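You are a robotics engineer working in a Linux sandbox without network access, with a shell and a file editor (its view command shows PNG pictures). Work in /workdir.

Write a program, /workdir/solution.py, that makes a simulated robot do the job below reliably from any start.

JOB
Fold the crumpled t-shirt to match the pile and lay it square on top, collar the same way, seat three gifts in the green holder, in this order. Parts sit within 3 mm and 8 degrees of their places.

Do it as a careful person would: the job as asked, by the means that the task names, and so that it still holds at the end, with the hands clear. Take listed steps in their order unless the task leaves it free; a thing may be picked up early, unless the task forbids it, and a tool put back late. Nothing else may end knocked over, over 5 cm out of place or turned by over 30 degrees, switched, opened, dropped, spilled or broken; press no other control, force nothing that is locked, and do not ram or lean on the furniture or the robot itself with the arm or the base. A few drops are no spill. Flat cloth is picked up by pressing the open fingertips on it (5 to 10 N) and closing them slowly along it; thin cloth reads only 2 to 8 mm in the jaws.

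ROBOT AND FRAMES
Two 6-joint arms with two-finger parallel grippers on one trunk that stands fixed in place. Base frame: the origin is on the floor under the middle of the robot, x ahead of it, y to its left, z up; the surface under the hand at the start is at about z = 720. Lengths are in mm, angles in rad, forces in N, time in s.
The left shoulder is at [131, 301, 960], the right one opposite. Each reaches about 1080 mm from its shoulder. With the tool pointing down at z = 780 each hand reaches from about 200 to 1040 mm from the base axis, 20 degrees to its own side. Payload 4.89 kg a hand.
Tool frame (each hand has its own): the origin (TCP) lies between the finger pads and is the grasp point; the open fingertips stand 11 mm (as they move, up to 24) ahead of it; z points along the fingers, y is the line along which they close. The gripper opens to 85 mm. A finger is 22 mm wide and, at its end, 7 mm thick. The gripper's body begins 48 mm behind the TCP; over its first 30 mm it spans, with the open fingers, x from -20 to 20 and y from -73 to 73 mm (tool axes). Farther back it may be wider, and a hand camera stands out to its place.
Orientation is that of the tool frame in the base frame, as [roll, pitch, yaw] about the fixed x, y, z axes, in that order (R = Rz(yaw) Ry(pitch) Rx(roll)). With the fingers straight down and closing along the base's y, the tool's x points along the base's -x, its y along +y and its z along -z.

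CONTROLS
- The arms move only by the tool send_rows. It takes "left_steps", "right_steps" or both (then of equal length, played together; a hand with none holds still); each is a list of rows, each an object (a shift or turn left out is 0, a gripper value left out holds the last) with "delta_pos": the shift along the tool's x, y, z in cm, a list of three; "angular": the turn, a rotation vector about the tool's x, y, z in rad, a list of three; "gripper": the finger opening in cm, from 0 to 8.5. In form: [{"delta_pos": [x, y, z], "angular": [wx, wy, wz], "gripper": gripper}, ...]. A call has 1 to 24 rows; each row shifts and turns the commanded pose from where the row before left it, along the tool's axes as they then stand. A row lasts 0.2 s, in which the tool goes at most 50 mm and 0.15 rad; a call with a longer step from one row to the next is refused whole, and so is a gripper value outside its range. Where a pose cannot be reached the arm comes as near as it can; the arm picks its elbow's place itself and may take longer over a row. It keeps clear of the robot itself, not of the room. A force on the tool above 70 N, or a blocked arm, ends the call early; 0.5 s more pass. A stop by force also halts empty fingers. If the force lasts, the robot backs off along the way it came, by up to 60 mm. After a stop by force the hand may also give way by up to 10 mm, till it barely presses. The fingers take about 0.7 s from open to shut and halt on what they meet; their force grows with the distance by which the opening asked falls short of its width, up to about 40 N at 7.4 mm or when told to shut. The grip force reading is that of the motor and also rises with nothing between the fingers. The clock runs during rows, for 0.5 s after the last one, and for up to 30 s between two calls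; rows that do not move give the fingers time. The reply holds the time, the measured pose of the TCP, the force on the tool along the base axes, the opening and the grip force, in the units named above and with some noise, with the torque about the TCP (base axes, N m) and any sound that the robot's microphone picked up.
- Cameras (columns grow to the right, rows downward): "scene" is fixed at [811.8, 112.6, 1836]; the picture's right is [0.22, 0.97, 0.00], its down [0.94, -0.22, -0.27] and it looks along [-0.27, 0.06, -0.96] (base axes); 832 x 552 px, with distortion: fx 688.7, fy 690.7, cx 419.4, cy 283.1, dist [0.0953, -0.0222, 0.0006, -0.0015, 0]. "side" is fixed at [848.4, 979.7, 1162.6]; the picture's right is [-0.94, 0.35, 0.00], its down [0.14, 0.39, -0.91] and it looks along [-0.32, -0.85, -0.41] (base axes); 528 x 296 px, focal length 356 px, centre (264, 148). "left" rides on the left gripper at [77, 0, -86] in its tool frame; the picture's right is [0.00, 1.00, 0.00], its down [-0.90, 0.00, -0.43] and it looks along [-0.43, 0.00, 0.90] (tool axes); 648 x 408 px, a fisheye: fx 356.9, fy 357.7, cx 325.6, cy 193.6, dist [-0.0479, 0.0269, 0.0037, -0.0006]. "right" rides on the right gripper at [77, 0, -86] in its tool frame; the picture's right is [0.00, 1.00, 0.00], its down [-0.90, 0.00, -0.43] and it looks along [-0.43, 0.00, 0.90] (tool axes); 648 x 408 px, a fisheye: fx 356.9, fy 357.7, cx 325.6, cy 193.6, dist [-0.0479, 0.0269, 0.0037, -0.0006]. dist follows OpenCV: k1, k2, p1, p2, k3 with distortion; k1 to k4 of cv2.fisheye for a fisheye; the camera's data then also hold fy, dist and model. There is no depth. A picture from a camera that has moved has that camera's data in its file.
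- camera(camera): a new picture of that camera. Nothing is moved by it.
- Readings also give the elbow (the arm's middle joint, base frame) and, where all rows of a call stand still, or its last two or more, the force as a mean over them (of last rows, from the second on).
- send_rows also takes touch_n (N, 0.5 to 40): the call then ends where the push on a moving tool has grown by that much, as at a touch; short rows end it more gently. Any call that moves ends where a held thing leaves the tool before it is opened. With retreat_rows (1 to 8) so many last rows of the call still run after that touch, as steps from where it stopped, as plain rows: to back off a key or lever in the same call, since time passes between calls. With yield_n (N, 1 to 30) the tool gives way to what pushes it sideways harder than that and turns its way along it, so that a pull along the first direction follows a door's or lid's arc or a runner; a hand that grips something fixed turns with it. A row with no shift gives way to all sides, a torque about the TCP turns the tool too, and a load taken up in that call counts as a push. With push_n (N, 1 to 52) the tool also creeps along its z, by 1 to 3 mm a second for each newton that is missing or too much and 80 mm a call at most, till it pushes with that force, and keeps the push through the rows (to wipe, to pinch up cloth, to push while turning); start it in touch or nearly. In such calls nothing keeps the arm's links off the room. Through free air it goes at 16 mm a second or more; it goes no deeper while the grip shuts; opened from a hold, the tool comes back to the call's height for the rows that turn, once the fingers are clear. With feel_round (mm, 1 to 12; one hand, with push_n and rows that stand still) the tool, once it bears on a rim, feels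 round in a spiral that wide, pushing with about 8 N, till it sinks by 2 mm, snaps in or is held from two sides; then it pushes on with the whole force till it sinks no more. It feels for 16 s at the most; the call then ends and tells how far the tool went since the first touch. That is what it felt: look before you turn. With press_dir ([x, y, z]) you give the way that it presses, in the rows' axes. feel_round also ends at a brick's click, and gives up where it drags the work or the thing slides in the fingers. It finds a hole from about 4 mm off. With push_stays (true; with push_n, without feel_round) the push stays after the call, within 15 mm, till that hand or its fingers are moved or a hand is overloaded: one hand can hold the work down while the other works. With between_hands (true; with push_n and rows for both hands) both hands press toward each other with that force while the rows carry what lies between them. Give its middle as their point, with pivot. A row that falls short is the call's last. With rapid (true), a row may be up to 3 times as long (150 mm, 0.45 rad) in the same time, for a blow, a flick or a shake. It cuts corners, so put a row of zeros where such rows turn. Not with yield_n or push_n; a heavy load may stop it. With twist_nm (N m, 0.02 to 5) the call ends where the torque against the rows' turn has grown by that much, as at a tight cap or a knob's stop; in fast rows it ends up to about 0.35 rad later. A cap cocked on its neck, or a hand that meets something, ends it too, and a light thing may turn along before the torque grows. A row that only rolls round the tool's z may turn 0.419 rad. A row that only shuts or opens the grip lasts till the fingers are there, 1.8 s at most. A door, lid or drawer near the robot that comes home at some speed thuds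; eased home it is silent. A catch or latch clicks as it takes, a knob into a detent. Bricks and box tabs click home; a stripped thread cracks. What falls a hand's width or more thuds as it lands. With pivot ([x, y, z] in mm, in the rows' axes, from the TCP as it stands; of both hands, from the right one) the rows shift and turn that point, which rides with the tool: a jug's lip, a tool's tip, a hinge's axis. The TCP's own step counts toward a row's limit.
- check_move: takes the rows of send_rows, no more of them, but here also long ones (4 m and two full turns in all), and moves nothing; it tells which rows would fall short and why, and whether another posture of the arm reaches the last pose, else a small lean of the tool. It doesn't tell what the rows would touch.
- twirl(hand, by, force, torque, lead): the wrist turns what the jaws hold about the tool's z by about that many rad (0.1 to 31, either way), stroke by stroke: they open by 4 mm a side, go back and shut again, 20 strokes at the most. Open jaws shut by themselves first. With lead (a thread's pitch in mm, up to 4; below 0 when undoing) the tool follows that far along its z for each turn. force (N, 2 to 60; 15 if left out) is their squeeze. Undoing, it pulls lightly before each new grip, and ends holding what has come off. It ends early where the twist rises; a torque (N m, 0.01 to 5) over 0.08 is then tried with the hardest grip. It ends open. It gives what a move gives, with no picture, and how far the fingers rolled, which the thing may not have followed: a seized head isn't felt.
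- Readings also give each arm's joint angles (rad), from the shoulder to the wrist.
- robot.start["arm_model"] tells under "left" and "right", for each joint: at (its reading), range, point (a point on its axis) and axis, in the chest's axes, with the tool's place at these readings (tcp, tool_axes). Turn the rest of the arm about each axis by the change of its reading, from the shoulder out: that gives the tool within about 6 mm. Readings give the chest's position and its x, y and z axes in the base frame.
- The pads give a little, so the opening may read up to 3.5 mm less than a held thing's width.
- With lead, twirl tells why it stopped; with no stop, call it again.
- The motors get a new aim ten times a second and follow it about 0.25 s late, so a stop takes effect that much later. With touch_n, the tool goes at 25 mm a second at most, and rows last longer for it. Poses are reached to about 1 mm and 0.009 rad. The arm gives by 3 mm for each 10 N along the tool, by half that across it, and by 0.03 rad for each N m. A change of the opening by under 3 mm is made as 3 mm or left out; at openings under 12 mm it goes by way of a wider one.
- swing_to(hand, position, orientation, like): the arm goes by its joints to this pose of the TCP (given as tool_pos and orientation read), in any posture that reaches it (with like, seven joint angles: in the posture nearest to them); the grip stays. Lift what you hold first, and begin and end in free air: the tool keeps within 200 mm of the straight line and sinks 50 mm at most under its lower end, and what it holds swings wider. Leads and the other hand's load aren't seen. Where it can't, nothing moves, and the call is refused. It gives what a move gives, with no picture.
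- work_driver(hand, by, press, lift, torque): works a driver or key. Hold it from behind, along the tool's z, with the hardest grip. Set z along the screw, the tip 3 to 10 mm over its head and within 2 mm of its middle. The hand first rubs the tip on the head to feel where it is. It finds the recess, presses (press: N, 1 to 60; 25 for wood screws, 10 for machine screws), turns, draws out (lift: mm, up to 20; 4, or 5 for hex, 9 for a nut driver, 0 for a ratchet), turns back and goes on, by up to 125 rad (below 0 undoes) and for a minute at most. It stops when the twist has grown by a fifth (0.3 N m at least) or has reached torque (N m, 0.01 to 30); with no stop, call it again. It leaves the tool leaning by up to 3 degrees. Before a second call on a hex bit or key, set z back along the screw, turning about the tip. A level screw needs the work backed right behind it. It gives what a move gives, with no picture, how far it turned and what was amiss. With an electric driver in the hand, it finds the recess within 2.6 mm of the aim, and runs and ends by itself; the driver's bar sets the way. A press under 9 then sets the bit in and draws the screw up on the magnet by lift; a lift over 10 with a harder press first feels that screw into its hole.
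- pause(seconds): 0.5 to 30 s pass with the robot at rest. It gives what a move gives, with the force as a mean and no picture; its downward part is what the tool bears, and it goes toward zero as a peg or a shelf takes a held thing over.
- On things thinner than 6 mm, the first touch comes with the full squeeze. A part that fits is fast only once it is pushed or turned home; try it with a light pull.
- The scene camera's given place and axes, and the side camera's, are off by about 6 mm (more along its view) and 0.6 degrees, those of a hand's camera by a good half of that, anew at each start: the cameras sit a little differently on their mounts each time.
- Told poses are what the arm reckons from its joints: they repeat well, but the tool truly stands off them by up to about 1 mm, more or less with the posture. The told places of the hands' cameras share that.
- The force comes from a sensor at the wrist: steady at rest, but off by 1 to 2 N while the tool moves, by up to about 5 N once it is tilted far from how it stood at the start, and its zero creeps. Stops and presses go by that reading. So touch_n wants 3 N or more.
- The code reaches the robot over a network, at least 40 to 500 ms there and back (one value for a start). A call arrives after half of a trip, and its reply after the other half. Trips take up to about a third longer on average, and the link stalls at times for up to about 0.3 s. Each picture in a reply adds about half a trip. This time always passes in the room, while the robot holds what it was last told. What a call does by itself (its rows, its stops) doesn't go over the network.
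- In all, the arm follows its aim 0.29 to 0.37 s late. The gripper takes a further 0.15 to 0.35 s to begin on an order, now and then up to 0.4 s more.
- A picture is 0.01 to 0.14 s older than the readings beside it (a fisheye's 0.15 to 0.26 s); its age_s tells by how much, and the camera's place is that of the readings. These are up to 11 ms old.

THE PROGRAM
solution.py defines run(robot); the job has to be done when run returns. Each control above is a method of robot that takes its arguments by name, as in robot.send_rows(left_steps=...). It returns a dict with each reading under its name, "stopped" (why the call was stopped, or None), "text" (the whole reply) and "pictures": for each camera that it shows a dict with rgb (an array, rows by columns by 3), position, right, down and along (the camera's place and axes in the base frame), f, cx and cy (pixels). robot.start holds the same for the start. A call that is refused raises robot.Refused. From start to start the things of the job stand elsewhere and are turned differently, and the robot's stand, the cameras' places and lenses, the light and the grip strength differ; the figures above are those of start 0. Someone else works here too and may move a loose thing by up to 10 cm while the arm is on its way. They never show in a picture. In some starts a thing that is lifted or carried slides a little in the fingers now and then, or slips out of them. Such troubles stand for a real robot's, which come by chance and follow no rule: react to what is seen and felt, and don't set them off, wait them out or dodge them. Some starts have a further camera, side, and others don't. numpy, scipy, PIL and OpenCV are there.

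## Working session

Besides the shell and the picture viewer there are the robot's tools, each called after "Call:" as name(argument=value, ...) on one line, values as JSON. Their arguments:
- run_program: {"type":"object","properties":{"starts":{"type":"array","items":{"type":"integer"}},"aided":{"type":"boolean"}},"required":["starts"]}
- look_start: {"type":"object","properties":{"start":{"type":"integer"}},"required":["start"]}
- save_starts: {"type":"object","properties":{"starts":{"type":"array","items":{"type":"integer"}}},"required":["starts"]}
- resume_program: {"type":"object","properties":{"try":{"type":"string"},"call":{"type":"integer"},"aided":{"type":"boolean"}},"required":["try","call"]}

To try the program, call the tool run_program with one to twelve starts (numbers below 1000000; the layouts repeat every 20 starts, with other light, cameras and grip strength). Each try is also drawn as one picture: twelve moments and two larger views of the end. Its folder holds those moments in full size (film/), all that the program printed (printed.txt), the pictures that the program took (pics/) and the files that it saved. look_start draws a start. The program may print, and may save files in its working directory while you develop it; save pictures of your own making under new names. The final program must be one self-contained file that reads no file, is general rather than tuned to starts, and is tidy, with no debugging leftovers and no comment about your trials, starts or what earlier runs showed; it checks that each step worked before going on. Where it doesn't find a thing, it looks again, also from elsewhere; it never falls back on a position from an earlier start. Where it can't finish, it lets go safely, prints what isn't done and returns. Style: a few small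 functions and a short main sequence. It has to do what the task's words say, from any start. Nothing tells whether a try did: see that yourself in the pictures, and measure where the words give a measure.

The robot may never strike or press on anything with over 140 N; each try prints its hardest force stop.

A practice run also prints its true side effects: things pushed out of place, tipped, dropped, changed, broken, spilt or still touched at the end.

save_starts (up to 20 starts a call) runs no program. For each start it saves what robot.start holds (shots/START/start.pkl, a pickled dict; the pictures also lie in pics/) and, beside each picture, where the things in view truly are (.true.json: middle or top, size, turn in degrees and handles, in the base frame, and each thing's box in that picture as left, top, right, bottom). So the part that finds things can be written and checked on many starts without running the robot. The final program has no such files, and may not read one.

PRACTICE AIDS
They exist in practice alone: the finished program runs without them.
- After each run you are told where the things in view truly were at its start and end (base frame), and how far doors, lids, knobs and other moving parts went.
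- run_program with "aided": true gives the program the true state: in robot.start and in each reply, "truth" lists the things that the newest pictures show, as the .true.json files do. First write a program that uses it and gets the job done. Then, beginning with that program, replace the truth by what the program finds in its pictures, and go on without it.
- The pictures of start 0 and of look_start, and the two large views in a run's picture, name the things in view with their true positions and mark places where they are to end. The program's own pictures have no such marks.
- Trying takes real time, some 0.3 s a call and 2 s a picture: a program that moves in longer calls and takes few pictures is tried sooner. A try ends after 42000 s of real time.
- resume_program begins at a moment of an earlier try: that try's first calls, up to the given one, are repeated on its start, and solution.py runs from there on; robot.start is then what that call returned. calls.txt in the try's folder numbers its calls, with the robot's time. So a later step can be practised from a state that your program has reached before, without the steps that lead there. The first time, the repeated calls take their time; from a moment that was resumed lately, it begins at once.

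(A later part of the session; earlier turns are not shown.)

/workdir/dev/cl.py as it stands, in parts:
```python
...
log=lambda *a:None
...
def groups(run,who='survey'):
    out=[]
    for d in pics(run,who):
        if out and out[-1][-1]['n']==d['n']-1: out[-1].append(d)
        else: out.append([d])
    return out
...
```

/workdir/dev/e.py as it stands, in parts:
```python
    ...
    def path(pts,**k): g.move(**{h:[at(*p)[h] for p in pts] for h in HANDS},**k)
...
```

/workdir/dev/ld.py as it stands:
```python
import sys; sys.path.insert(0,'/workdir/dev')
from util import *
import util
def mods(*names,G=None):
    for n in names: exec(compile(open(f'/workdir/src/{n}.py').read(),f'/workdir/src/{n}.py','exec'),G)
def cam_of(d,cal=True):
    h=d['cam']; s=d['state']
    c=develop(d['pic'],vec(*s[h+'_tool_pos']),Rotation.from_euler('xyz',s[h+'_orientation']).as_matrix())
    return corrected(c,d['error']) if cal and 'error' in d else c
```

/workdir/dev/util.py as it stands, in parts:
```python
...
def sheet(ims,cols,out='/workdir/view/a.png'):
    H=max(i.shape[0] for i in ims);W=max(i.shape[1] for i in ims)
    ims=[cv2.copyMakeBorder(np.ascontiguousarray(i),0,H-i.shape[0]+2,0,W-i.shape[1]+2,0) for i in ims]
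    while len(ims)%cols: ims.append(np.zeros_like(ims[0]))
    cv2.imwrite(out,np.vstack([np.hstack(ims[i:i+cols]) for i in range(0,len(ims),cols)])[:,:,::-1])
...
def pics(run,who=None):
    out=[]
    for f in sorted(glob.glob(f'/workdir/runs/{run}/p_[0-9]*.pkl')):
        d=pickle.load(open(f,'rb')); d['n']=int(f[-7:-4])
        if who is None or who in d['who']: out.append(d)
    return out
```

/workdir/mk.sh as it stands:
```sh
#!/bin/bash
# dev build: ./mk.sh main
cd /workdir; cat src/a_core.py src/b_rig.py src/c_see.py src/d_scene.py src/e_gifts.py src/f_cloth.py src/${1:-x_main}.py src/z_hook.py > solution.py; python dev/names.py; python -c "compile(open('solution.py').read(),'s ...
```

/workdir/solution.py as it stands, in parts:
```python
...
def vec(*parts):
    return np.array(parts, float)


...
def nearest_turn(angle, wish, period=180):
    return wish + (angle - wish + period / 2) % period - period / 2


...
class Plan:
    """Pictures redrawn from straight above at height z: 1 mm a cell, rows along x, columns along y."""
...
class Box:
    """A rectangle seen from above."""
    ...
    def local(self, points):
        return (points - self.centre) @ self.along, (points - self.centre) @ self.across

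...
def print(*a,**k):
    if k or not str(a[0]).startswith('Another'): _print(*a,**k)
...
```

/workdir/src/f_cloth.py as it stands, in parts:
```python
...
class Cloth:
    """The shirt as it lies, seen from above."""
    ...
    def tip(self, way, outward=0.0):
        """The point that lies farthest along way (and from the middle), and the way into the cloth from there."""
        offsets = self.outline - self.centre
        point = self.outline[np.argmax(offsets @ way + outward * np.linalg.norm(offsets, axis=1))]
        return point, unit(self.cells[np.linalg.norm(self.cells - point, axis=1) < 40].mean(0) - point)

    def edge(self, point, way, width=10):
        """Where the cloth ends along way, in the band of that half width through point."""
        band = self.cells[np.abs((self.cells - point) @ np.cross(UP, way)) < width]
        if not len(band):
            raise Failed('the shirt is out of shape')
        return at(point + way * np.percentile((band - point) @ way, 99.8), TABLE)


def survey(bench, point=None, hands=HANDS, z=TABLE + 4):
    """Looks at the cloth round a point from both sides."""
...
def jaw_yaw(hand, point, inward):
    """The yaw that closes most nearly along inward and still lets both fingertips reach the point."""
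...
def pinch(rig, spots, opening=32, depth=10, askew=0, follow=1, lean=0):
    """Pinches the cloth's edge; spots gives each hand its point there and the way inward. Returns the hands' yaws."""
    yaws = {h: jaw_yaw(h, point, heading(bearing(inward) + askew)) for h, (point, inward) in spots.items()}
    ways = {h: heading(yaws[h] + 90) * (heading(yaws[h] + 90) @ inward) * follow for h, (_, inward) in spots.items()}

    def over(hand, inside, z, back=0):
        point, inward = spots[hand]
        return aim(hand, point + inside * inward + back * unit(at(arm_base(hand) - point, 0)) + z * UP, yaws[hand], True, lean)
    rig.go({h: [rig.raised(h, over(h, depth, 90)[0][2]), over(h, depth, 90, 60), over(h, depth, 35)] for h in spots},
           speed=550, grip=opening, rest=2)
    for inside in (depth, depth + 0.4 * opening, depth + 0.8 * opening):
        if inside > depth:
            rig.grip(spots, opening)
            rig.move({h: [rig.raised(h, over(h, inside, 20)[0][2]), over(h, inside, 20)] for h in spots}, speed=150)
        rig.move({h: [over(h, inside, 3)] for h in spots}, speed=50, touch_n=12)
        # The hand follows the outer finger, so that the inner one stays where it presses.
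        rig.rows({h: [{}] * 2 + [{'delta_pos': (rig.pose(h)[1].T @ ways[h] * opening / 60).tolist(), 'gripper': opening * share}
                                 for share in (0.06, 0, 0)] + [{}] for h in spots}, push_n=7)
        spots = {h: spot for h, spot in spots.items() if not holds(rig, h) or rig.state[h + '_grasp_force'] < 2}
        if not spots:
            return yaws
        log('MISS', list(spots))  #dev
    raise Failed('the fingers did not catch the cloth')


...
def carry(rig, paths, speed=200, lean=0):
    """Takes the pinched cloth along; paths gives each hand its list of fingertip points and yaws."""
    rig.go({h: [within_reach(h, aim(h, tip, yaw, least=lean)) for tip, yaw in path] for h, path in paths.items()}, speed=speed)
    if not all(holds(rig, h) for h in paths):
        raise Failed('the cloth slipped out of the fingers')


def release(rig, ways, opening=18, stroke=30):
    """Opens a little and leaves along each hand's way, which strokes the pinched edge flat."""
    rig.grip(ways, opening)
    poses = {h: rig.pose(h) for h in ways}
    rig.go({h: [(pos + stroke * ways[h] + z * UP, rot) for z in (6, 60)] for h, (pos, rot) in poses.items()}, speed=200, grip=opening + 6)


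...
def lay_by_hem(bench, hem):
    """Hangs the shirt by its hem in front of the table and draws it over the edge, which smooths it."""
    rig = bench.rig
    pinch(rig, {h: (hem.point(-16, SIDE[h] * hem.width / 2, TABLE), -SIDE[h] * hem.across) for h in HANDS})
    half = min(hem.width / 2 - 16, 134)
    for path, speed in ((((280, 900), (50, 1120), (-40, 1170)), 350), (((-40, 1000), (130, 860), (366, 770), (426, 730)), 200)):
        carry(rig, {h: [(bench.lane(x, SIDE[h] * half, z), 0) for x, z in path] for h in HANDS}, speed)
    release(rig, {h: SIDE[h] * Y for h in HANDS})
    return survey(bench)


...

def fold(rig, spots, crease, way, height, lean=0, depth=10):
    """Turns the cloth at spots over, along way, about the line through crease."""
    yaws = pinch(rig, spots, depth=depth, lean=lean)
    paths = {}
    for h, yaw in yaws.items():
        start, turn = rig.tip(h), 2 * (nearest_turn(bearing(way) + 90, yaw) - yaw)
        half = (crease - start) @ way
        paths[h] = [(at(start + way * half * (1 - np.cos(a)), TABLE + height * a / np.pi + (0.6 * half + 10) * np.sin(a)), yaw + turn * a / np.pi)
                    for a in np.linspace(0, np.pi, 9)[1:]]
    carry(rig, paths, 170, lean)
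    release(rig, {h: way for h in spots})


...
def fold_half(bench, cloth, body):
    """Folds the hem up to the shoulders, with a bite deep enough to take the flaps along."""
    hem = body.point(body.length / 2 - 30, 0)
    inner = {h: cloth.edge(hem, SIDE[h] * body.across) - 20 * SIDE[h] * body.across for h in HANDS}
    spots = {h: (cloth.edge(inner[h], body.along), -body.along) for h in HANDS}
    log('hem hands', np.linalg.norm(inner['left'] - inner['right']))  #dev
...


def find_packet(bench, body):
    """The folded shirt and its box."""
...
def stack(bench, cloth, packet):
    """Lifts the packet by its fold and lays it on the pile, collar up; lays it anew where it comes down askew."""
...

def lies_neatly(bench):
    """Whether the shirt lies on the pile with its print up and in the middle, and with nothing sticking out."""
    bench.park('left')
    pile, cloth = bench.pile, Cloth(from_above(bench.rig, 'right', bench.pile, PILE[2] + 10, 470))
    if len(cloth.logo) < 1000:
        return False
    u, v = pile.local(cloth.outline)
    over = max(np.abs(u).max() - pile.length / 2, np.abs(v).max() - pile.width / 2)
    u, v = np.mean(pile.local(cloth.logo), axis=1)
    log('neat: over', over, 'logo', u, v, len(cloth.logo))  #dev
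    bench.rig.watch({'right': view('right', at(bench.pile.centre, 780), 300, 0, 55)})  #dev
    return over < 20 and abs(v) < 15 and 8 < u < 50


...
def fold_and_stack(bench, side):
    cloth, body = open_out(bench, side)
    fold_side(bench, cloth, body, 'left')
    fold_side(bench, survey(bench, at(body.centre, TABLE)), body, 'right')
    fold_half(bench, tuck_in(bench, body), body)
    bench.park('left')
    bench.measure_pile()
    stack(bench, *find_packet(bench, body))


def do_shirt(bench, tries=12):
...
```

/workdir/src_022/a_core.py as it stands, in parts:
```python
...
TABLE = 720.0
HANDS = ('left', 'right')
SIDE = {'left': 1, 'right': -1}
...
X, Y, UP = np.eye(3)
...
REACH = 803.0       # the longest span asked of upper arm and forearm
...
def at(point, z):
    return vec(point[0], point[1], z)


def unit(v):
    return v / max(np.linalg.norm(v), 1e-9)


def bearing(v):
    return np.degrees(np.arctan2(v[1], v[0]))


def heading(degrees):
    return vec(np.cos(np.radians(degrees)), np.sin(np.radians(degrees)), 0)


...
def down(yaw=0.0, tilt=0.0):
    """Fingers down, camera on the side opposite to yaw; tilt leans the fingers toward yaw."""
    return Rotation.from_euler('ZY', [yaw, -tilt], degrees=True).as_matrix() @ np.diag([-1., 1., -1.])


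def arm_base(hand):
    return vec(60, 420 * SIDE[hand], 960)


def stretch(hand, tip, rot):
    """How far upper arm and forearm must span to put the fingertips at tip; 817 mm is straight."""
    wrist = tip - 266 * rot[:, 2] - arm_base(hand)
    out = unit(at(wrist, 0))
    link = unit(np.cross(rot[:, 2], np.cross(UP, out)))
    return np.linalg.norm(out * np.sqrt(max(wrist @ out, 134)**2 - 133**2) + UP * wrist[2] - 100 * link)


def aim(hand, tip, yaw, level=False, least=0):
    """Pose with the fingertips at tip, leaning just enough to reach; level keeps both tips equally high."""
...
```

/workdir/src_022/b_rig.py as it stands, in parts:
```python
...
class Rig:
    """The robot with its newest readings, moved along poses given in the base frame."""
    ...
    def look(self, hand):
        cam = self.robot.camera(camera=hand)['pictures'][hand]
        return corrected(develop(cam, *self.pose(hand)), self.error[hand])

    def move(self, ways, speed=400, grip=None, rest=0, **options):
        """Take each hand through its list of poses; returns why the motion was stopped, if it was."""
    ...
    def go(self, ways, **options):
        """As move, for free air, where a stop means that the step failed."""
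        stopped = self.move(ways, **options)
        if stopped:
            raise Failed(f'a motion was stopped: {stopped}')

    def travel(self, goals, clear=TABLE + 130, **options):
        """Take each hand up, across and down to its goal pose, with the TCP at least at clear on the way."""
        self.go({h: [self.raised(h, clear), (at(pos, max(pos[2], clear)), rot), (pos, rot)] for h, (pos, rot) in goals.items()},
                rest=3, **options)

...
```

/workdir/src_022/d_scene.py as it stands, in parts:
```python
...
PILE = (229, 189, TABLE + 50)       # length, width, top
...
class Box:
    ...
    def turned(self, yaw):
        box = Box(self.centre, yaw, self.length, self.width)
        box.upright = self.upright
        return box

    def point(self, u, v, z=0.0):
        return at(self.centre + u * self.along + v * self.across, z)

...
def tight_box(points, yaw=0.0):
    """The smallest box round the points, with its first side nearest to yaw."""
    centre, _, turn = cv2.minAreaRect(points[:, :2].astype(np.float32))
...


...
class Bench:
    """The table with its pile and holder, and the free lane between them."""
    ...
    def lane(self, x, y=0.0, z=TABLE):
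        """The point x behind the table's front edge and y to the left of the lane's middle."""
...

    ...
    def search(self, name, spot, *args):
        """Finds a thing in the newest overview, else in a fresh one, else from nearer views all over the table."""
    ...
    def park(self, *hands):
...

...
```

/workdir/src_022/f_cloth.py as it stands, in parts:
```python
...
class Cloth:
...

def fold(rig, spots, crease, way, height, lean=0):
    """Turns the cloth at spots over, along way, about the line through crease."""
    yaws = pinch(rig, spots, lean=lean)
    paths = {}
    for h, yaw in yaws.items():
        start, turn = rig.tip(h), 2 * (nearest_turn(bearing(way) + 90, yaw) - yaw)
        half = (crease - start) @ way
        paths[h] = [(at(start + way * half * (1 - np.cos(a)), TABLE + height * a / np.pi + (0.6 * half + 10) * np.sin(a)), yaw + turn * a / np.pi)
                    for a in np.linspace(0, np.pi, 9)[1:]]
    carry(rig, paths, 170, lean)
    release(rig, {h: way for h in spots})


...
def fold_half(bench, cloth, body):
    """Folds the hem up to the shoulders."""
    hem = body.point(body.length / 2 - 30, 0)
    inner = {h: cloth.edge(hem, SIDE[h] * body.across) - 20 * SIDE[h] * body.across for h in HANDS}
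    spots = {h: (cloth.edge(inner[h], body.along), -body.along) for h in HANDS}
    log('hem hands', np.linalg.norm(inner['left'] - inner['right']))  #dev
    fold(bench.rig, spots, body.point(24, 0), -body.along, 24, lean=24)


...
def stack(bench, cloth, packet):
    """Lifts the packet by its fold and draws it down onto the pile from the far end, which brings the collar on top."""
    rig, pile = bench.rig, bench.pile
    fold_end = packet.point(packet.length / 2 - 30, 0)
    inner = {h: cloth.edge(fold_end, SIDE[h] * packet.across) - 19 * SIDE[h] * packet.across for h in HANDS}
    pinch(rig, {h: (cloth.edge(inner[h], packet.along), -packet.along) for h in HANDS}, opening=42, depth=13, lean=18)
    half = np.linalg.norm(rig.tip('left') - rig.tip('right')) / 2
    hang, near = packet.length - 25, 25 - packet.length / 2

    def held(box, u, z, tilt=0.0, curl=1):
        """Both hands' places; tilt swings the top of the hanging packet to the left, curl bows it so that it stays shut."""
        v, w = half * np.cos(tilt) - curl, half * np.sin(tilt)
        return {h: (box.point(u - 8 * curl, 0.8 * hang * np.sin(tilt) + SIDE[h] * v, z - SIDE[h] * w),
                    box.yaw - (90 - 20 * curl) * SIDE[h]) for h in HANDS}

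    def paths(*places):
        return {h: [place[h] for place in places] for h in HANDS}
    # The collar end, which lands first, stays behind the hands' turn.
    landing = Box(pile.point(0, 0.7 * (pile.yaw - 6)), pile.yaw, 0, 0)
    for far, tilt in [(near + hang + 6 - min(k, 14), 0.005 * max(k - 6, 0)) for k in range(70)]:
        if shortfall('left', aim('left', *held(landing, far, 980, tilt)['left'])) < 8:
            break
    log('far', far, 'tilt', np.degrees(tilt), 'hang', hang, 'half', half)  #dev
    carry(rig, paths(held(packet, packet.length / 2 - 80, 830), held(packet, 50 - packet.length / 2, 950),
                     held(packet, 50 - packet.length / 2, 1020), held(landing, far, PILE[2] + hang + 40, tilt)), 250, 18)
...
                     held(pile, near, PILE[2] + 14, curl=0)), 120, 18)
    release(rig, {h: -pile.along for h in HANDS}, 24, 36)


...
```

View /workdir/view/a.png

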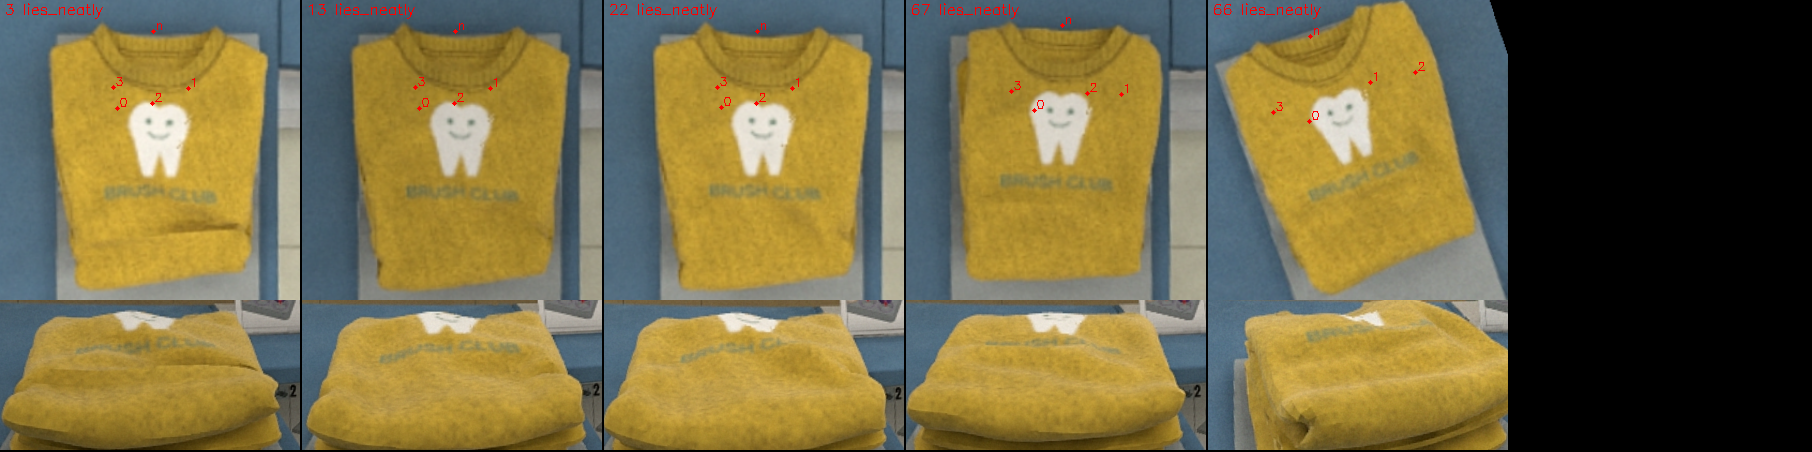

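```bash
cd /workdir && cat > dev/taper.py <<'E'
exec(open('/workdir/dev/cl.py').read())
R=[]
for run in sorted(sum([glob.glob(f'/workdir/runs/{a}_start*') for a in sys.argv[1:]],[])):
    run=os.path.basename(run); txt=open(f'/workdir/runs/{run}/log.txt').read()
    pk=[[float(x) for x in m] for m in re.findall(r'^packet \[ *(\S+) +(\S+) +\S+ *\] (\S+) (\S+) (\S+)',txt,re.M)]
    G=groups(run,'find_packet'); ds=[d for d in pics(run,'lies_neatly') if 'from_above' in d['who']]
    if len(ds)!=len(G): continue
    for k,d in enumerate(ds):
        box=Box(vec(*pk[k][:2]),*pk[k][2:]); u,v=box.local(Cloth(Plan([cam_of(g) for g in G[k]],box.centre,140,730)).cells)
        w=[np.ptp(v[np.abs(u-x)<4]) for x in (-70,-30,10,50,95)]
        P=d['truth']['folded yellow t-shirt']; t=d['truth']['yellow t-shirt']; pile=Box(vec(*P['centre']),nearest_turn(P['yaw']+90,0),229,189)
        cu,cv=pile.local(np.array(t['corners'])); o=np.argsort(cu)
        u,v=pile.local(Cloth(Plan([cam_of(d)],pile.centre,200,785)).cells)
        R.append((int(run[:3]),*w,np.ptp(cv[o[2:]]),np.ptp(cv[o[:2]]),*[np.ptp(v[np.abs(u-x)<4]) for x in (70,0,-95)]))
R=np.array(R)
print('run | lane widths collar..fold | true corners far, near | pile silhouette collar, mid, fold')
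for r in np.unique(R[:,0]): A=R[R[:,0]==r]; print(int(r),len(A),np.round(A[:,1:].mean(0)).astype(int),'sd',np.round(A[:,1:].std(0)).astype(int))
E
python dev/taper.py 015 018 022 025 026 027 028; diff <(grep -n CREASE src_012/f_cloth.py) <(grep -n CREASE src/f_cloth.py) | head -8 | cut -c1-150; grep -n 'CREASE =' runs/015_start261/solution.py
```

```text
run | lane widths collar..fold | true corners far, near | pile silhouette collar, mid, fold
15 13 [171 173 171 167 166 172 150 183 179 165] sd [5 4 5 4 6 8 7 4 4 3]
18 12 [179 180 176 171 169 176 157 188 181 166] sd [ 4  3  3  3  4 11  6  5  4  3]
22 8 [182 184 180 176 175 186 157 190 189 169] sd [ 6  4  4  3  4 10  6  6  9  4]
25 1 [183 181 175 170 171 176 156 186 180 163] sd [0 0 0 0 0 0 0 0 0 0]
26 1 [187 185 182 177 173 178 152 186 184 168] sd [0 0 0 0 0 0 0 0 0 0]
27 1 [185 182 177 171 171 197 154 196 187 163] sd [0 0 0 0 0 0 0 0 0 0]
28 1 [175 181 176 174 171 198 162 199 190 170] sd [0 0 0 0 0 0 0 0 0 0]
1,5c1,6
< 206:CREASE = 91         # the side folds lie this far from the shirt's middle at the shoulders
< 226:    way = -unit(out + body.along * (CREASE - HEM_CREASE) / 340)
< 228:    fold(bench.rig, spots, shoulder + CREASE * out, way, 14, lean=25)
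< 235:        over = {h: (cloth.tip(SIDE[h] * body.across)[0] - body.centre) @ body.across * SIDE[h] - CREASE for h in HANDS}
< 241:        fold(bench.rig, {hand: (at(cloth.tip(out)[0], TABLE), -out)}, body.centre + min(CREASE, CREASE + over[hand] - 38) * out, -out, 18)
---
> 208:CREASE = 91         # the side folds lie this far from the shirt's middle at the shoulders,
874:CREASE = {'left': 91, 'right': 86}
875:HEM_CREASE = 72
```

```bash
cd /workdir && cp src_022/f_cloth.py src/f_cloth.py && python - <<'E'
def sub(f,a,b):
    s=open(f).read(); assert s.count(a)==1,(f,a,s.count(a)); open(f,'w').write(s.replace(a,b))
f='src/f_cloth.py'
sub(f,"def fold(rig, spots, crease, way, height, lean=0):","def fold(rig, spots, crease, way, height, lean=0, depth=10):")
sub(f,"yaws = pinch(rig, spots, lean=lean)","yaws = pinch(rig, spots, depth=depth, lean=lean)")
sub(f,"-body.along, 24, lean=24)","-body.along, 24, lean=24, depth=18)")
sub(f,'"""Folds the hem up to the shoulders."""','"""Folds the hem up to the shoulders, with a bite deep enough to take the flaps along."""')
sub(f,'''    # The collar end, which lands first, stays behind the hands' turn.
    landing = Box(pile.point(0, 0.7 * (pile.yaw - 6)), pile.yaw, 0, 0)
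''','')
s=open(f).read().replace("held(landing,","held(pile,"); open(f,'w').write(s)
sub(f,'''    rig, pile = bench.rig, bench.pile
    fold_end''','''    # The packet turns a little less than the hands do, so they turn a little more than the pile lies turned.
    rig, pile = bench.rig, Box(bench.pile.point(0, 0.15 * bench.pile.yaw), 1.1 * bench.pile.yaw, 0, 0)
    fold_end''')
sub(f,'''def lies_neatly(bench):''','''def pat(bench):
    """Presses the stacked shirt lightly, from its middle toward the fold, which takes out pleats."""
    bench.park('left')
    pile = bench.pile
    taps = [aim('right', pile.point(u, 0, PILE[2] + z), pile.yaw) for u in (-42, -68, -92) for z in (55, 6, 55)]
    bench.rig.travel({'right': taps[0]}, grip=70)
    for first in range(0, len(taps), 3):
        bench.rig.move({'right': taps[first:first + 2]}, speed=60, rest=1)
        bench.rig.go({'right': [taps[first + 2]]})


def lies_neatly(bench):''')
sub(f,'''    bench.park('left')
    pile, cloth = bench.pile, Cloth''','''    pile, cloth = bench.pile, Cloth''')
sub(f,'''    stack(bench, *find_packet(bench, body))
''','''    stack(bench, *find_packet(bench, body))
    pat(bench)
''')
E
cat > src/x_half.py <<'E'


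def note(bench,what):
    for h in HANDS: bench.rig.look(h)
    t=SPY.truth['yellow t-shirt']; log('NOTE',what,t['own_corners'][:2],'L',bench.rig.tip('left'),'R',bench.rig.tip('right'))

def run(robot):
    bench=Bench(Rig(robot)); cloth=survey(bench); body=tight_box(cloth.outline,0); rig=bench.rig
    hem = body.point(body.length / 2 - 30, 0)
    inner = {h: cloth.edge(hem, SIDE[h] * body.across) - 20 * SIDE[h] * body.across for h in HANDS}
    spots = {h: (cloth.edge(inner[h], body.along), -body.along) for h in HANDS}
    crease,way,height=body.point(24, 0), -body.along, 24
    yaws = pinch(rig, spots, depth=18, lean=24); log('NOTE yaws',yaws,spots); note(bench,'pinched')
    paths = {}
    for h, yaw in yaws.items():
        start, turn = rig.tip(h), 2 * (nearest_turn(bearing(way) + 90, yaw) - yaw)
        half = (crease - start) @ way
        paths[h] = [(at(start + way * half * (1 - np.cos(a)), TABLE + height * a / np.pi + (0.6 * half + 10) * np.sin(a)), yaw + turn * a / np.pi)
                    for a in np.linspace(0, np.pi, 9)[1:]]
    for a,b in ((0,2),(2,4),(4,6),(6,7),(7,8)):
        carry(rig,{h:p[a:b] for h,p in paths.items()},170,24); note(bench,b)
    release(rig, {h: way for h in spots}); note(bench,'free')
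E
./mk.sh x_half
```

```text
undefined []
unused ['seat', 'do_shirt']
```

Call:
resume_program(try="023_start2000", call=113, aided=true)

```text
start 2000: the program ran to its end; ended at 307 s after 56 calls; force stops 0; side effects: none; picture: runs/030_start2000/film.png
truly, at the start (base frame, mm): yellow t-shirt middle [757.0, 105.0, 742.0], its own corners (two of the hem, then the upper outer ends) [[706.0, 82.0, 723.0], [761.0, 111.0, 722.0], [790.0, 44.0, 721.0], [713.0, 221.0, 721.0]], the middle of its top edge [803.0, 141.0, 722.0], 22% lying open; toothbrush case middle [598.0, 380.0, 739.0], turned 86.0 degrees; toothpaste middle [723.0, 502.0, 742.0], turned 99.0 degrees; sticker roll middle [590.0, -321.0, 738.0], turned 52.0 degrees; gift board middle [740.0, 472.0, 724.0], turned -90.0 degrees; gift holder middle [820.0, 472.0, 735.0], turned -90.0 degrees
truly, at the end (base frame, mm): yellow t-shirt middle [681.0, 132.0, 734.0], its own corners (two of the hem, then the upper outer ends) [[607.0, 144.0, 739.0], [609.0, 94.0, 733.0], [626.0, 114.0, 730.0], [617.0, 182.0, 732.0]], the middle of its top edge [566.0, 128.0, 722.0], 26% lying open; toothbrush case middle [649.0, 456.0, 739.0], turned 90.0 degrees; toothpaste middle [723.0, 502.0, 742.0], turned 99.0 degrees; sticker roll middle [590.0, -321.0, 738.0], turned 52.0 degrees; gift board middle [740.0, 472.0, 724.0], turned -90.0 degrees; gift holder middle [820.0, 472.0, 735.0], turned -90.0 degrees; t-shirt board middle [771.0, -234.0, 724.0], turned -90.0 degrees; folded yellow t-shirt middle [817.0, -233.0, 738.0], turned -91.0 degrees; folded yellow t-shirt middle [819.0, -237.0, 759.0], turned -89.0 degrees
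```

```bash
cd /workdir; r=$(ls runs | tail -1); grep -h 'NOTE\|FAILED\|MISS\|Error' runs/$r/log.txt | cut -c1-270; cat > dev/t3.py <<'E'
exec(open('/workdir/dev/cl.py').read())
ds=pics(sys.argv[1],'note')
sheet([cv2.resize(d['pic']['rgb'][:340,130:520],(250,218),interpolation=cv2.INTER_AREA) for d in ds[::2]+ds[1::2]],7)
E
python dev/t3.py $r
```

```text
NOTE yaws {'left': np.float64(-83.93020568181922), 'right': np.float64(28.675751465679948)} {'left': (array([983.60414912, 180.25525414, 720.        ]), array([-0.99896855,  0.04540752, -0.        ])), 'right': (array([986.04908111,  86.4877877 , 720.        ]), array([
NOTE pinched [[960.0, 157.0, 749.0], [975.0, 120.0, 742.0]] L [950.7 177.2 723.8] R [968.9  99.1 722.2]
NOTE 2 [[875.0, 152.0, 807.0], [891.0, 116.0, 827.0]] L [905.2 178.8 795. ] R [917.2 101.2 802.1]
NOTE 4 [[761.0, 154.0, 845.0], [758.0, 88.0, 859.0]] L [793.2 184.6 835.9] R [790.6 106.5 850.2]
NOTE 6 [[642.0, 155.0, 806.0], [623.0, 91.0, 795.0]] L [683.  189.9 812.7] R [664.  112.7 820.6]
NOTE 7 [[612.0, 151.0, 765.0], [608.0, 95.0, 736.0]] L [649.  191.3 780. ] R [625.1 114.4 785.4]
NOTE 8 [[607.0, 144.0, 733.0], [608.0, 95.0, 731.0]] L [637.4 190.9 744.3] R [611.9 115.3 744.5]
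NOTE free [[607.0, 144.0, 739.0], [609.0, 94.0, 733.0]] L [607.1 192.6 804.4] R [581.8 116.7 804. ]
```

View /workdir/view/a.png

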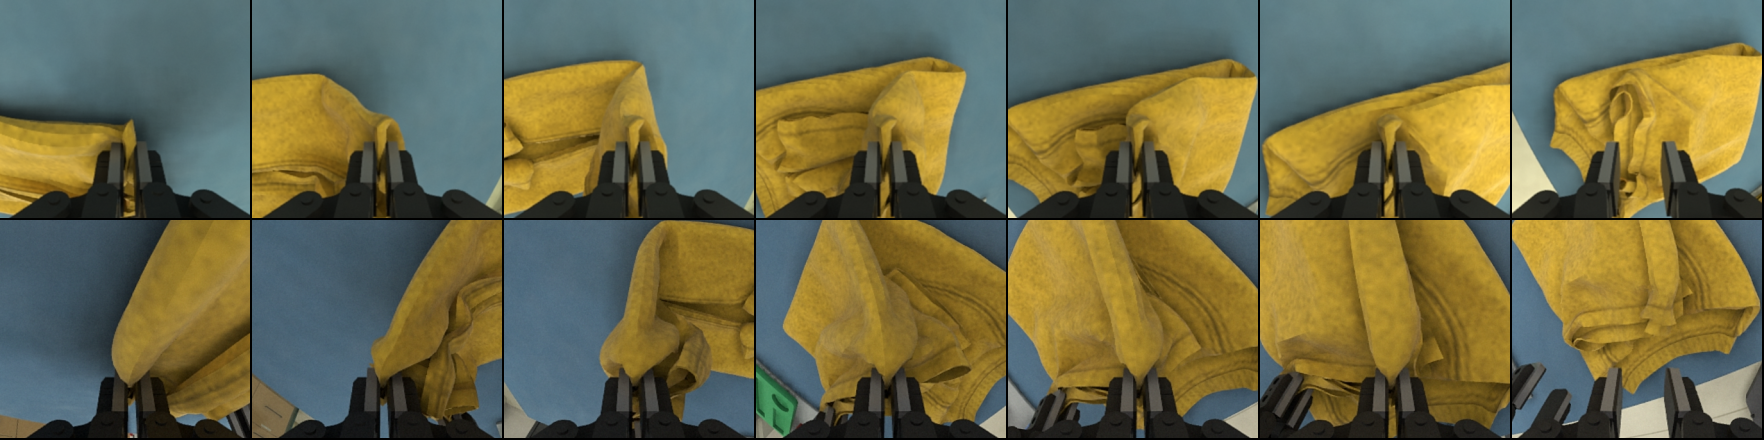

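```bash
cd /workdir && cat > dev/t4.py <<'E'
exec(open('/workdir/dev/cl.py').read())
M={}
for run in glob.glob('/workdir/runs/0[12]*_start*/log.txt'):
    m=re.search(r'^mid (\S+) front (\S+)',open(run).read(),re.M)
    if m and run.split('/')[-2]>'012': M[int(run.split('start')[1].split('/')[0])%20]=(float(m[2]),float(m[1]))
for k in sorted(M):
    f,m=M[k]; out=[]
    for h in HANDS:
        p=vec(f+432,m+SIDE[h]*50,TABLE); out.append(round(jaw_yaw(h,p,-X)))
    print(k,round(f),round(m),out,end=' | ')
print()
def pose(hand,tip,yaw,lean,nod=0):
    out=heading(yaw)*np.sign(heading(yaw)@unit(at(tip-arm_base(hand),0)))
    rot=Rotation.from_rotvec(np.radians(nod)*np.cross(heading(yaw-90),UP)).as_matrix()@Rotation.from_rotvec(np.radians(lean)*np.cross(out,UP)).as_matrix()@down(yaw)
    return round(stretch(hand,tip,rot)-REACH)
for y in (87,60,20):
  for yaw in (90,75,60,45): print(y,yaw,[pose('right',vec(970,y,720),yaw,l) for l in (24,34,44,54)],'nod8',[pose('right',vec(970,y,720),yaw,l,8) for l in (24,34,44,54)])
E
python dev/t4.py
```

```text
0 532 126 [-90, 53] | 1 434 -60 [-90, 90] | 2 487 13 [-90, 90] | 3 481 46 [-90, 90] | 4 537 38 [-82, 72] | 5 433 132 [-90, 90] | 6 537 75 [-86, 65] | 7 535 -1 [-79, 79] | 8 535 14 [-82, 79] | 9 489 6 [-90, 90] | 10 483 117 [-90, 83] | 11 536 -79 [-65, 86] | 12 529 132 [-90, 53] | 13 537 67 [-86, 69] | 14 481 159 [-90, 77] | 15 531 42 [-86, 75] | 16 436 -75 [-90, 90] | 17 435 -83 [-90, 90] | 18 534 85 [-86, 65] | 19 532 -30 [-75, 82] | 
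87 90 [83, 70, 62, 60] nod8 [56, 46, 42, 46]
87 75 [61, 41, 29, 26] nod8 [39, 22, 13, 15]
87 60 [45, 20, 3, -2] nod8 [29, 6, -7, -10]
87 45 [34, 6, -13, -21] nod8 [26, -1, -19, -25]
60 90 [72, 60, 52, 50] nod8 [44, 35, 32, 36]
60 75 [50, 31, 18, 16] nod8 [27, 11, 3, 5]
60 60 [33, 8, -7, -12] nod8 [17, -6, -19, -21]
60 45 [22, -6, -25, -32] nod8 [13, -14, -31, -37]
20 90 [58, 46, 39, 38] nod8 [29, 21, 19, 23]
20 75 [35, 16, 5, 2] nod8 [11, -4, -12, -9]
20 60 [17, -7, -22, -27] nod8 [0, -22, -35, -36]
20 45 [5, -23, -41, -48] nod8 [-5, -31, -48, -54]
```

```bash
cd /workdir && python - <<'E'
def sub(f,a,b):
    s=open(f).read(); assert s.count(a)==1,(f,a,s.count(a)); open(f,'w').write(s.replace(a,b))
f='src/f_cloth.py'
sub(f,"jaw_yaw(h, point, heading(","jaw_yaw(h, point + (depth - 10) * inward, heading(")
sub(f,'''    for path, speed in ((((280, 900), (50, 1120), (-40, 1170)), 350), (((-40, 1000), (130, 860), (366, 770), (426, 730)), 200)):
        carry(rig, {h: [(bench.lane(x, SIDE[h] * half, z), 0) for x, z in path] for h in HANDS}, speed)
    release(rig, {h: SIDE[h] * Y for h in HANDS})
''','''    # The hem is drawn a little toward the robot's middle, where both hands reach it well.
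    slant = Box(bench.lane(110), -bench.mid / 20, 0, 0)
    carry(rig, {h: [(bench.lane(x, SIDE[h] * half, z), 0) for x, z in ((280, 900), (50, 1120), (-40, 1170))] for h in HANDS}, 350)
    carry(rig, {h: [(bench.lane(-40, SIDE[h] * half, 1000), 0)]
                + [(slant.point(u, SIDE[h] * half, z), slant.yaw) for u, z in ((20, 860), (256, 770), (316, 730))] for h in HANDS})
    release(rig, {h: SIDE[h] * slant.across for h in HANDS})
''')
sub(f,'''    taps = [aim('right', pile.point(u, 0, PILE[2] + z), pile.yaw) for u in (-42, -68, -92) for z in (55, 6, 55)]
    bench.rig.travel({'right': taps[0]}, grip=70)
    for first in range(0, len(taps), 3):
        bench.rig.move({'right': taps[first:first + 2]}, speed=60, rest=1)
        bench.rig.go({'right': [taps[first + 2]]})
''','''    for u in (-42, -68, -92):
        above, pressed = [aim('right', pile.point(u, 0, PILE[2] + z), pile.yaw) for z in (50, 4)]
        bench.rig.travel({'right': above}, clear=PILE[2] + 80, grip=70)
        bench.rig.move({'right': [pressed]}, speed=25, touch_n=8)
''')
E
grep -n "def pat" -A 10 src/f_cloth.py; ./mk.sh x_final
```

```text
287:    def paths(*places):
288-        return {h: [place[h] for place in places] for h in HANDS}
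289-    for far, tilt in [(near + hang + 6 - min(k, 14), 0.005 * max(k - 6, 0)) for k in range(70)]:
290-        if shortfall('left', aim('left', *held(pile, far, 980, tilt)['left'])) < 8:
291-            break
292-    log('far', far, 'tilt', np.degrees(tilt), 'hang', hang, 'half', half)  #dev
293-    carry(rig, paths(held(packet, packet.length / 2 - 80, 830), held(packet, 50 - packet.length / 2, 950),
294-                     held(packet, 50 - packet.length / 2, 1020), held(pile, far, PILE[2] + hang + 40, tilt)), 250, 18)
295-    carry(rig, paths(held(pile, far, PILE[2] + hang - 8, tilt), held(pile, near + 45, PILE[2] + 40, tilt / 5, curl=0),
296-                     held(pile, near, PILE[2] + 14, curl=0)), 120, 18)
297-    release(rig, {h: -pile.along for h in HANDS}, 24, 36)
--
300:def pat(bench):
301-    """Presses the stacked shirt lightly, from its middle toward the fold, which takes out pleats."""
302-    bench.park('left')
303-    pile = bench.pile
304-    for u in (-42, -68, -92):
305-        above, pressed = [aim('right', pile.point(u, 0, PILE[2] + z), pile.yaw) for z in (50, 4)]
306-        bench.rig.travel({'right': above}, clear=PILE[2] + 80, grip=70)
307-        bench.rig.move({'right': [pressed]}, speed=25, touch_n=8)
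308-
309-
310-def lies_neatly(bench):
undefined []
unused []
```

```bash
cd /workdir && ls && cat mk.sh mkfinal.sh && wc -l src/* && ls runs | tail -10
```

```text
dev
mk.sh
mkfinal.sh
pics
runs
shots
solution.py
src
src_012
src_022
start0
view
#!/bin/bash
# dev build: ./mk.sh main
cd /workdir; cat src/a_core.py src/b_rig.py src/c_see.py src/d_scene.py src/e_gifts.py src/f_cloth.py src/${1:-x_main}.py src/z_hook.py > solution.py; python dev/names.py; python -c "compile(open('solution.py').read(),'s','exec')"
#!/bin/bash
cd /workdir; cat src/a_core.py src/b_rig.py src/c_see.py src/d_scene.py src/e_gifts.py src/f_cloth.py src/x_final.py | grep -v '#dev' > solution.py; python dev/names.py; grep -n 'log(\|SPY\|CAP\b' solution.py | grep -v 'np.log('; wc -l solution.py
   83 src/a_core.py
   86 src/b_rig.py
  134 src/c_see.py
  204 src/d_scene.py
  180 src/e_gifts.py
  361 src/f_cloth.py
   17 src/x_final.py
   29 src/x_gifts.py
   22 src/x_half.py
   27 src/x_main.py
   23 src/x_pat.py
   16 src/x_survey.py
   60 src/z_hook.py
 1242 total
023_start2015
023_start2017
023_start2019
024_start2000
025_start2000
026_start508
027_start2000
028_start499
029_start2000
030_start2000
```

```bash
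cd /workdir && diff -ru src_022 src | head -300
```

```text
diff -ru src_022/f_cloth.py src/f_cloth.py
--- src_022/f_cloth.py	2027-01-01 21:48:58.638080427 +0000
+++ src/f_cloth.py	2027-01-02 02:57:07.795864986 +0000
@@ -50,7 +50,7 @@
 
 def pinch(rig, spots, opening=32, depth=10, askew=0, follow=1, lean=0):
     """Pinches the cloth's edge; spots gives each hand its point there and the way inward. Returns the hands' yaws."""
-    yaws = {h: jaw_yaw(h, point, heading(bearing(inward) + askew)) for h, (point, inward) in spots.items()}
+    yaws = {h: jaw_yaw(h, point + (depth - 10) * inward, heading(bearing(inward) + askew)) for h, (point, inward) in spots.items()}
     ways = {h: heading(yaws[h] + 90) * (heading(yaws[h] + 90) @ inward) * follow for h, (_, inward) in spots.items()}
 
     def over(hand, inside, z, back=0):
@@ -166,9 +166,12 @@
     rig = bench.rig
     pinch(rig, {h: (hem.point(-16, SIDE[h] * hem.width / 2, TABLE), -SIDE[h] * hem.across) for h in HANDS})
     half = min(hem.width / 2 - 16, 134)
-    for path, speed in ((((280, 900), (50, 1120), (-40, 1170)), 350), (((-40, 1000), (130, 860), (366, 770), (426, 730)), 200)):
-        carry(rig, {h: [(bench.lane(x, SIDE[h] * half, z), 0) for x, z in path] for h in HANDS}, speed)
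-    release(rig, {h: SIDE[h] * Y for h in HANDS})
+    # The hem is drawn a little toward the robot's middle, where both hands reach it well.
+    slant = Box(bench.lane(110), -bench.mid / 20, 0, 0)
+    carry(rig, {h: [(bench.lane(x, SIDE[h] * half, z), 0) for x, z in ((280, 900), (50, 1120), (-40, 1170))] for h in HANDS}, 350)
+    carry(rig, {h: [(bench.lane(-40, SIDE[h] * half, 1000), 0)]
+                + [(slant.point(u, SIDE[h] * half, z), slant.yaw) for u, z in ((20, 860), (256, 770), (316, 730))] for h in HANDS})
+    release(rig, {h: SIDE[h] * slant.across for h in HANDS})
     return survey(bench)
 
 
@@ -209,9 +212,9 @@
 HEM_CREASE = 72     # and this far at the hem
 
 
-def fold(rig, spots, crease, way, height, lean=0):
+def fold(rig, spots, crease, way, height, lean=0, depth=10):
     """Turns the cloth at spots over, along way, about the line through crease."""
-    yaws = pinch(rig, spots, lean=lean)
+    yaws = pinch(rig, spots, depth=depth, lean=lean)
     paths = {}
     for h, yaw in yaws.items():
         start, turn = rig.tip(h), 2 * (nearest_turn(bearing(way) + 90, yaw) - yaw)
@@ -247,12 +250,12 @@
 
 
 def fold_half(bench, cloth, body):
-    """Folds the hem up to the shoulders."""
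+    """Folds the hem up to the shoulders, with a bite deep enough to take the flaps along."""
     hem = body.point(body.length / 2 - 30, 0)
     inner = {h: cloth.edge(hem, SIDE[h] * body.across) - 20 * SIDE[h] * body.across for h in HANDS}
     spots = {h: (cloth.edge(inner[h], body.along), -body.along) for h in HANDS}
     log('hem hands', np.linalg.norm(inner['left'] - inner['right']))  #dev
-    fold(bench.rig, spots, body.point(24, 0), -body.along, 24, lean=24)
+    fold(bench.rig, spots, body.point(24, 0), -body.along, 24, lean=24, depth=18)
 
 
 def find_packet(bench, body):
@@ -267,7 +270,8 @@
 
 def stack(bench, cloth, packet):
     """Lifts the packet by its fold and draws it down onto the pile from the far end, which brings the collar on top."""
-    rig, pile = bench.rig, bench.pile
+    # The packet turns a little less than the hands do, so they turn a little more than the pile lies turned.
+    rig, pile = bench.rig, Box(bench.pile.point(0, 0.15 * bench.pile.yaw), 1.1 * bench.pile.yaw, 0, 0)
     fold_end = packet.point(packet.length / 2 - 30, 0)
     inner = {h: cloth.edge(fold_end, SIDE[h] * packet.across) - 19 * SIDE[h] * packet.across for h in HANDS}
     pinch(rig, {h: (cloth.edge(inner[h], packet.along), -packet.along) for h in HANDS}, opening=42, depth=13, lean=18)
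@@ -282,22 +286,29 @@
 
     def paths(*places):
         return {h: [place[h] for place in places] for h in HANDS}
-    # The collar end, which lands first, stays behind the hands' turn.
-    landing = Box(pile.point(0, 0.7 * (pile.yaw - 6)), pile.yaw, 0, 0)
     for far, tilt in [(near + hang + 6 - min(k, 14), 0.005 * max(k - 6, 0)) for k in range(70)]:
-        if shortfall('left', aim('left', *held(landing, far, 980, tilt)['left'])) < 8:
+        if shortfall('left', aim('left', *held(pile, far, 980, tilt)['left'])) < 8:
             break
     log('far', far, 'tilt', np.degrees(tilt), 'hang', hang, 'half', half)  #dev
     carry(rig, paths(held(packet, packet.length / 2 - 80, 830), held(packet, 50 - packet.length / 2, 950),
-                     held(packet, 50 - packet.length / 2, 1020), held(landing, far, PILE[2] + hang + 40, tilt)), 250, 18)
-    carry(rig, paths(held(landing, far, PILE[2] + hang - 8, tilt), held(pile, near + 45, PILE[2] + 40, tilt / 5, curl=0),
+                     held(packet, 50 - packet.length / 2, 1020), held(pile, far, PILE[2] + hang + 40, tilt)), 250, 18)
+    carry(rig, paths(held(pile, far, PILE[2] + hang - 8, tilt), held(pile, near + 45, PILE[2] + 40, tilt / 5, curl=0),
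                      held(pile, near, PILE[2] + 14, curl=0)), 120, 18)
     release(rig, {h: -pile.along for h in HANDS}, 24, 36)
 
 
+def pat(bench):
+    """Presses the stacked shirt lightly, from its middle toward the fold, which takes out pleats."""
+    bench.park('left')
+    pile = bench.pile
+    for u in (-42, -68, -92):
+        above, pressed = [aim('right', pile.point(u, 0, PILE[2] + z), pile.yaw) for z in (50, 4)]
+        bench.rig.travel({'right': above}, clear=PILE[2] + 80, grip=70)
+        bench.rig.move({'right': [pressed]}, speed=25, touch_n=8)
+
+
 def lies_neatly(bench):
     """Whether the shirt lies on the pile with its print up and in the middle, and with nothing sticking out."""
-    bench.park('left')
     pile, cloth = bench.pile, Cloth(from_above(bench.rig, 'right', bench.pile, PILE[2] + 10, 470))
     if len(cloth.logo) < 1000:
         return False
@@ -324,6 +335,7 @@
     bench.park('left')
     bench.measure_pile()
     stack(bench, *find_packet(bench, body))
+    pat(bench)
 
 
 def do_shirt(bench, tries=12):
Only in src: x_half.py
Only in src: x_pat.py
```

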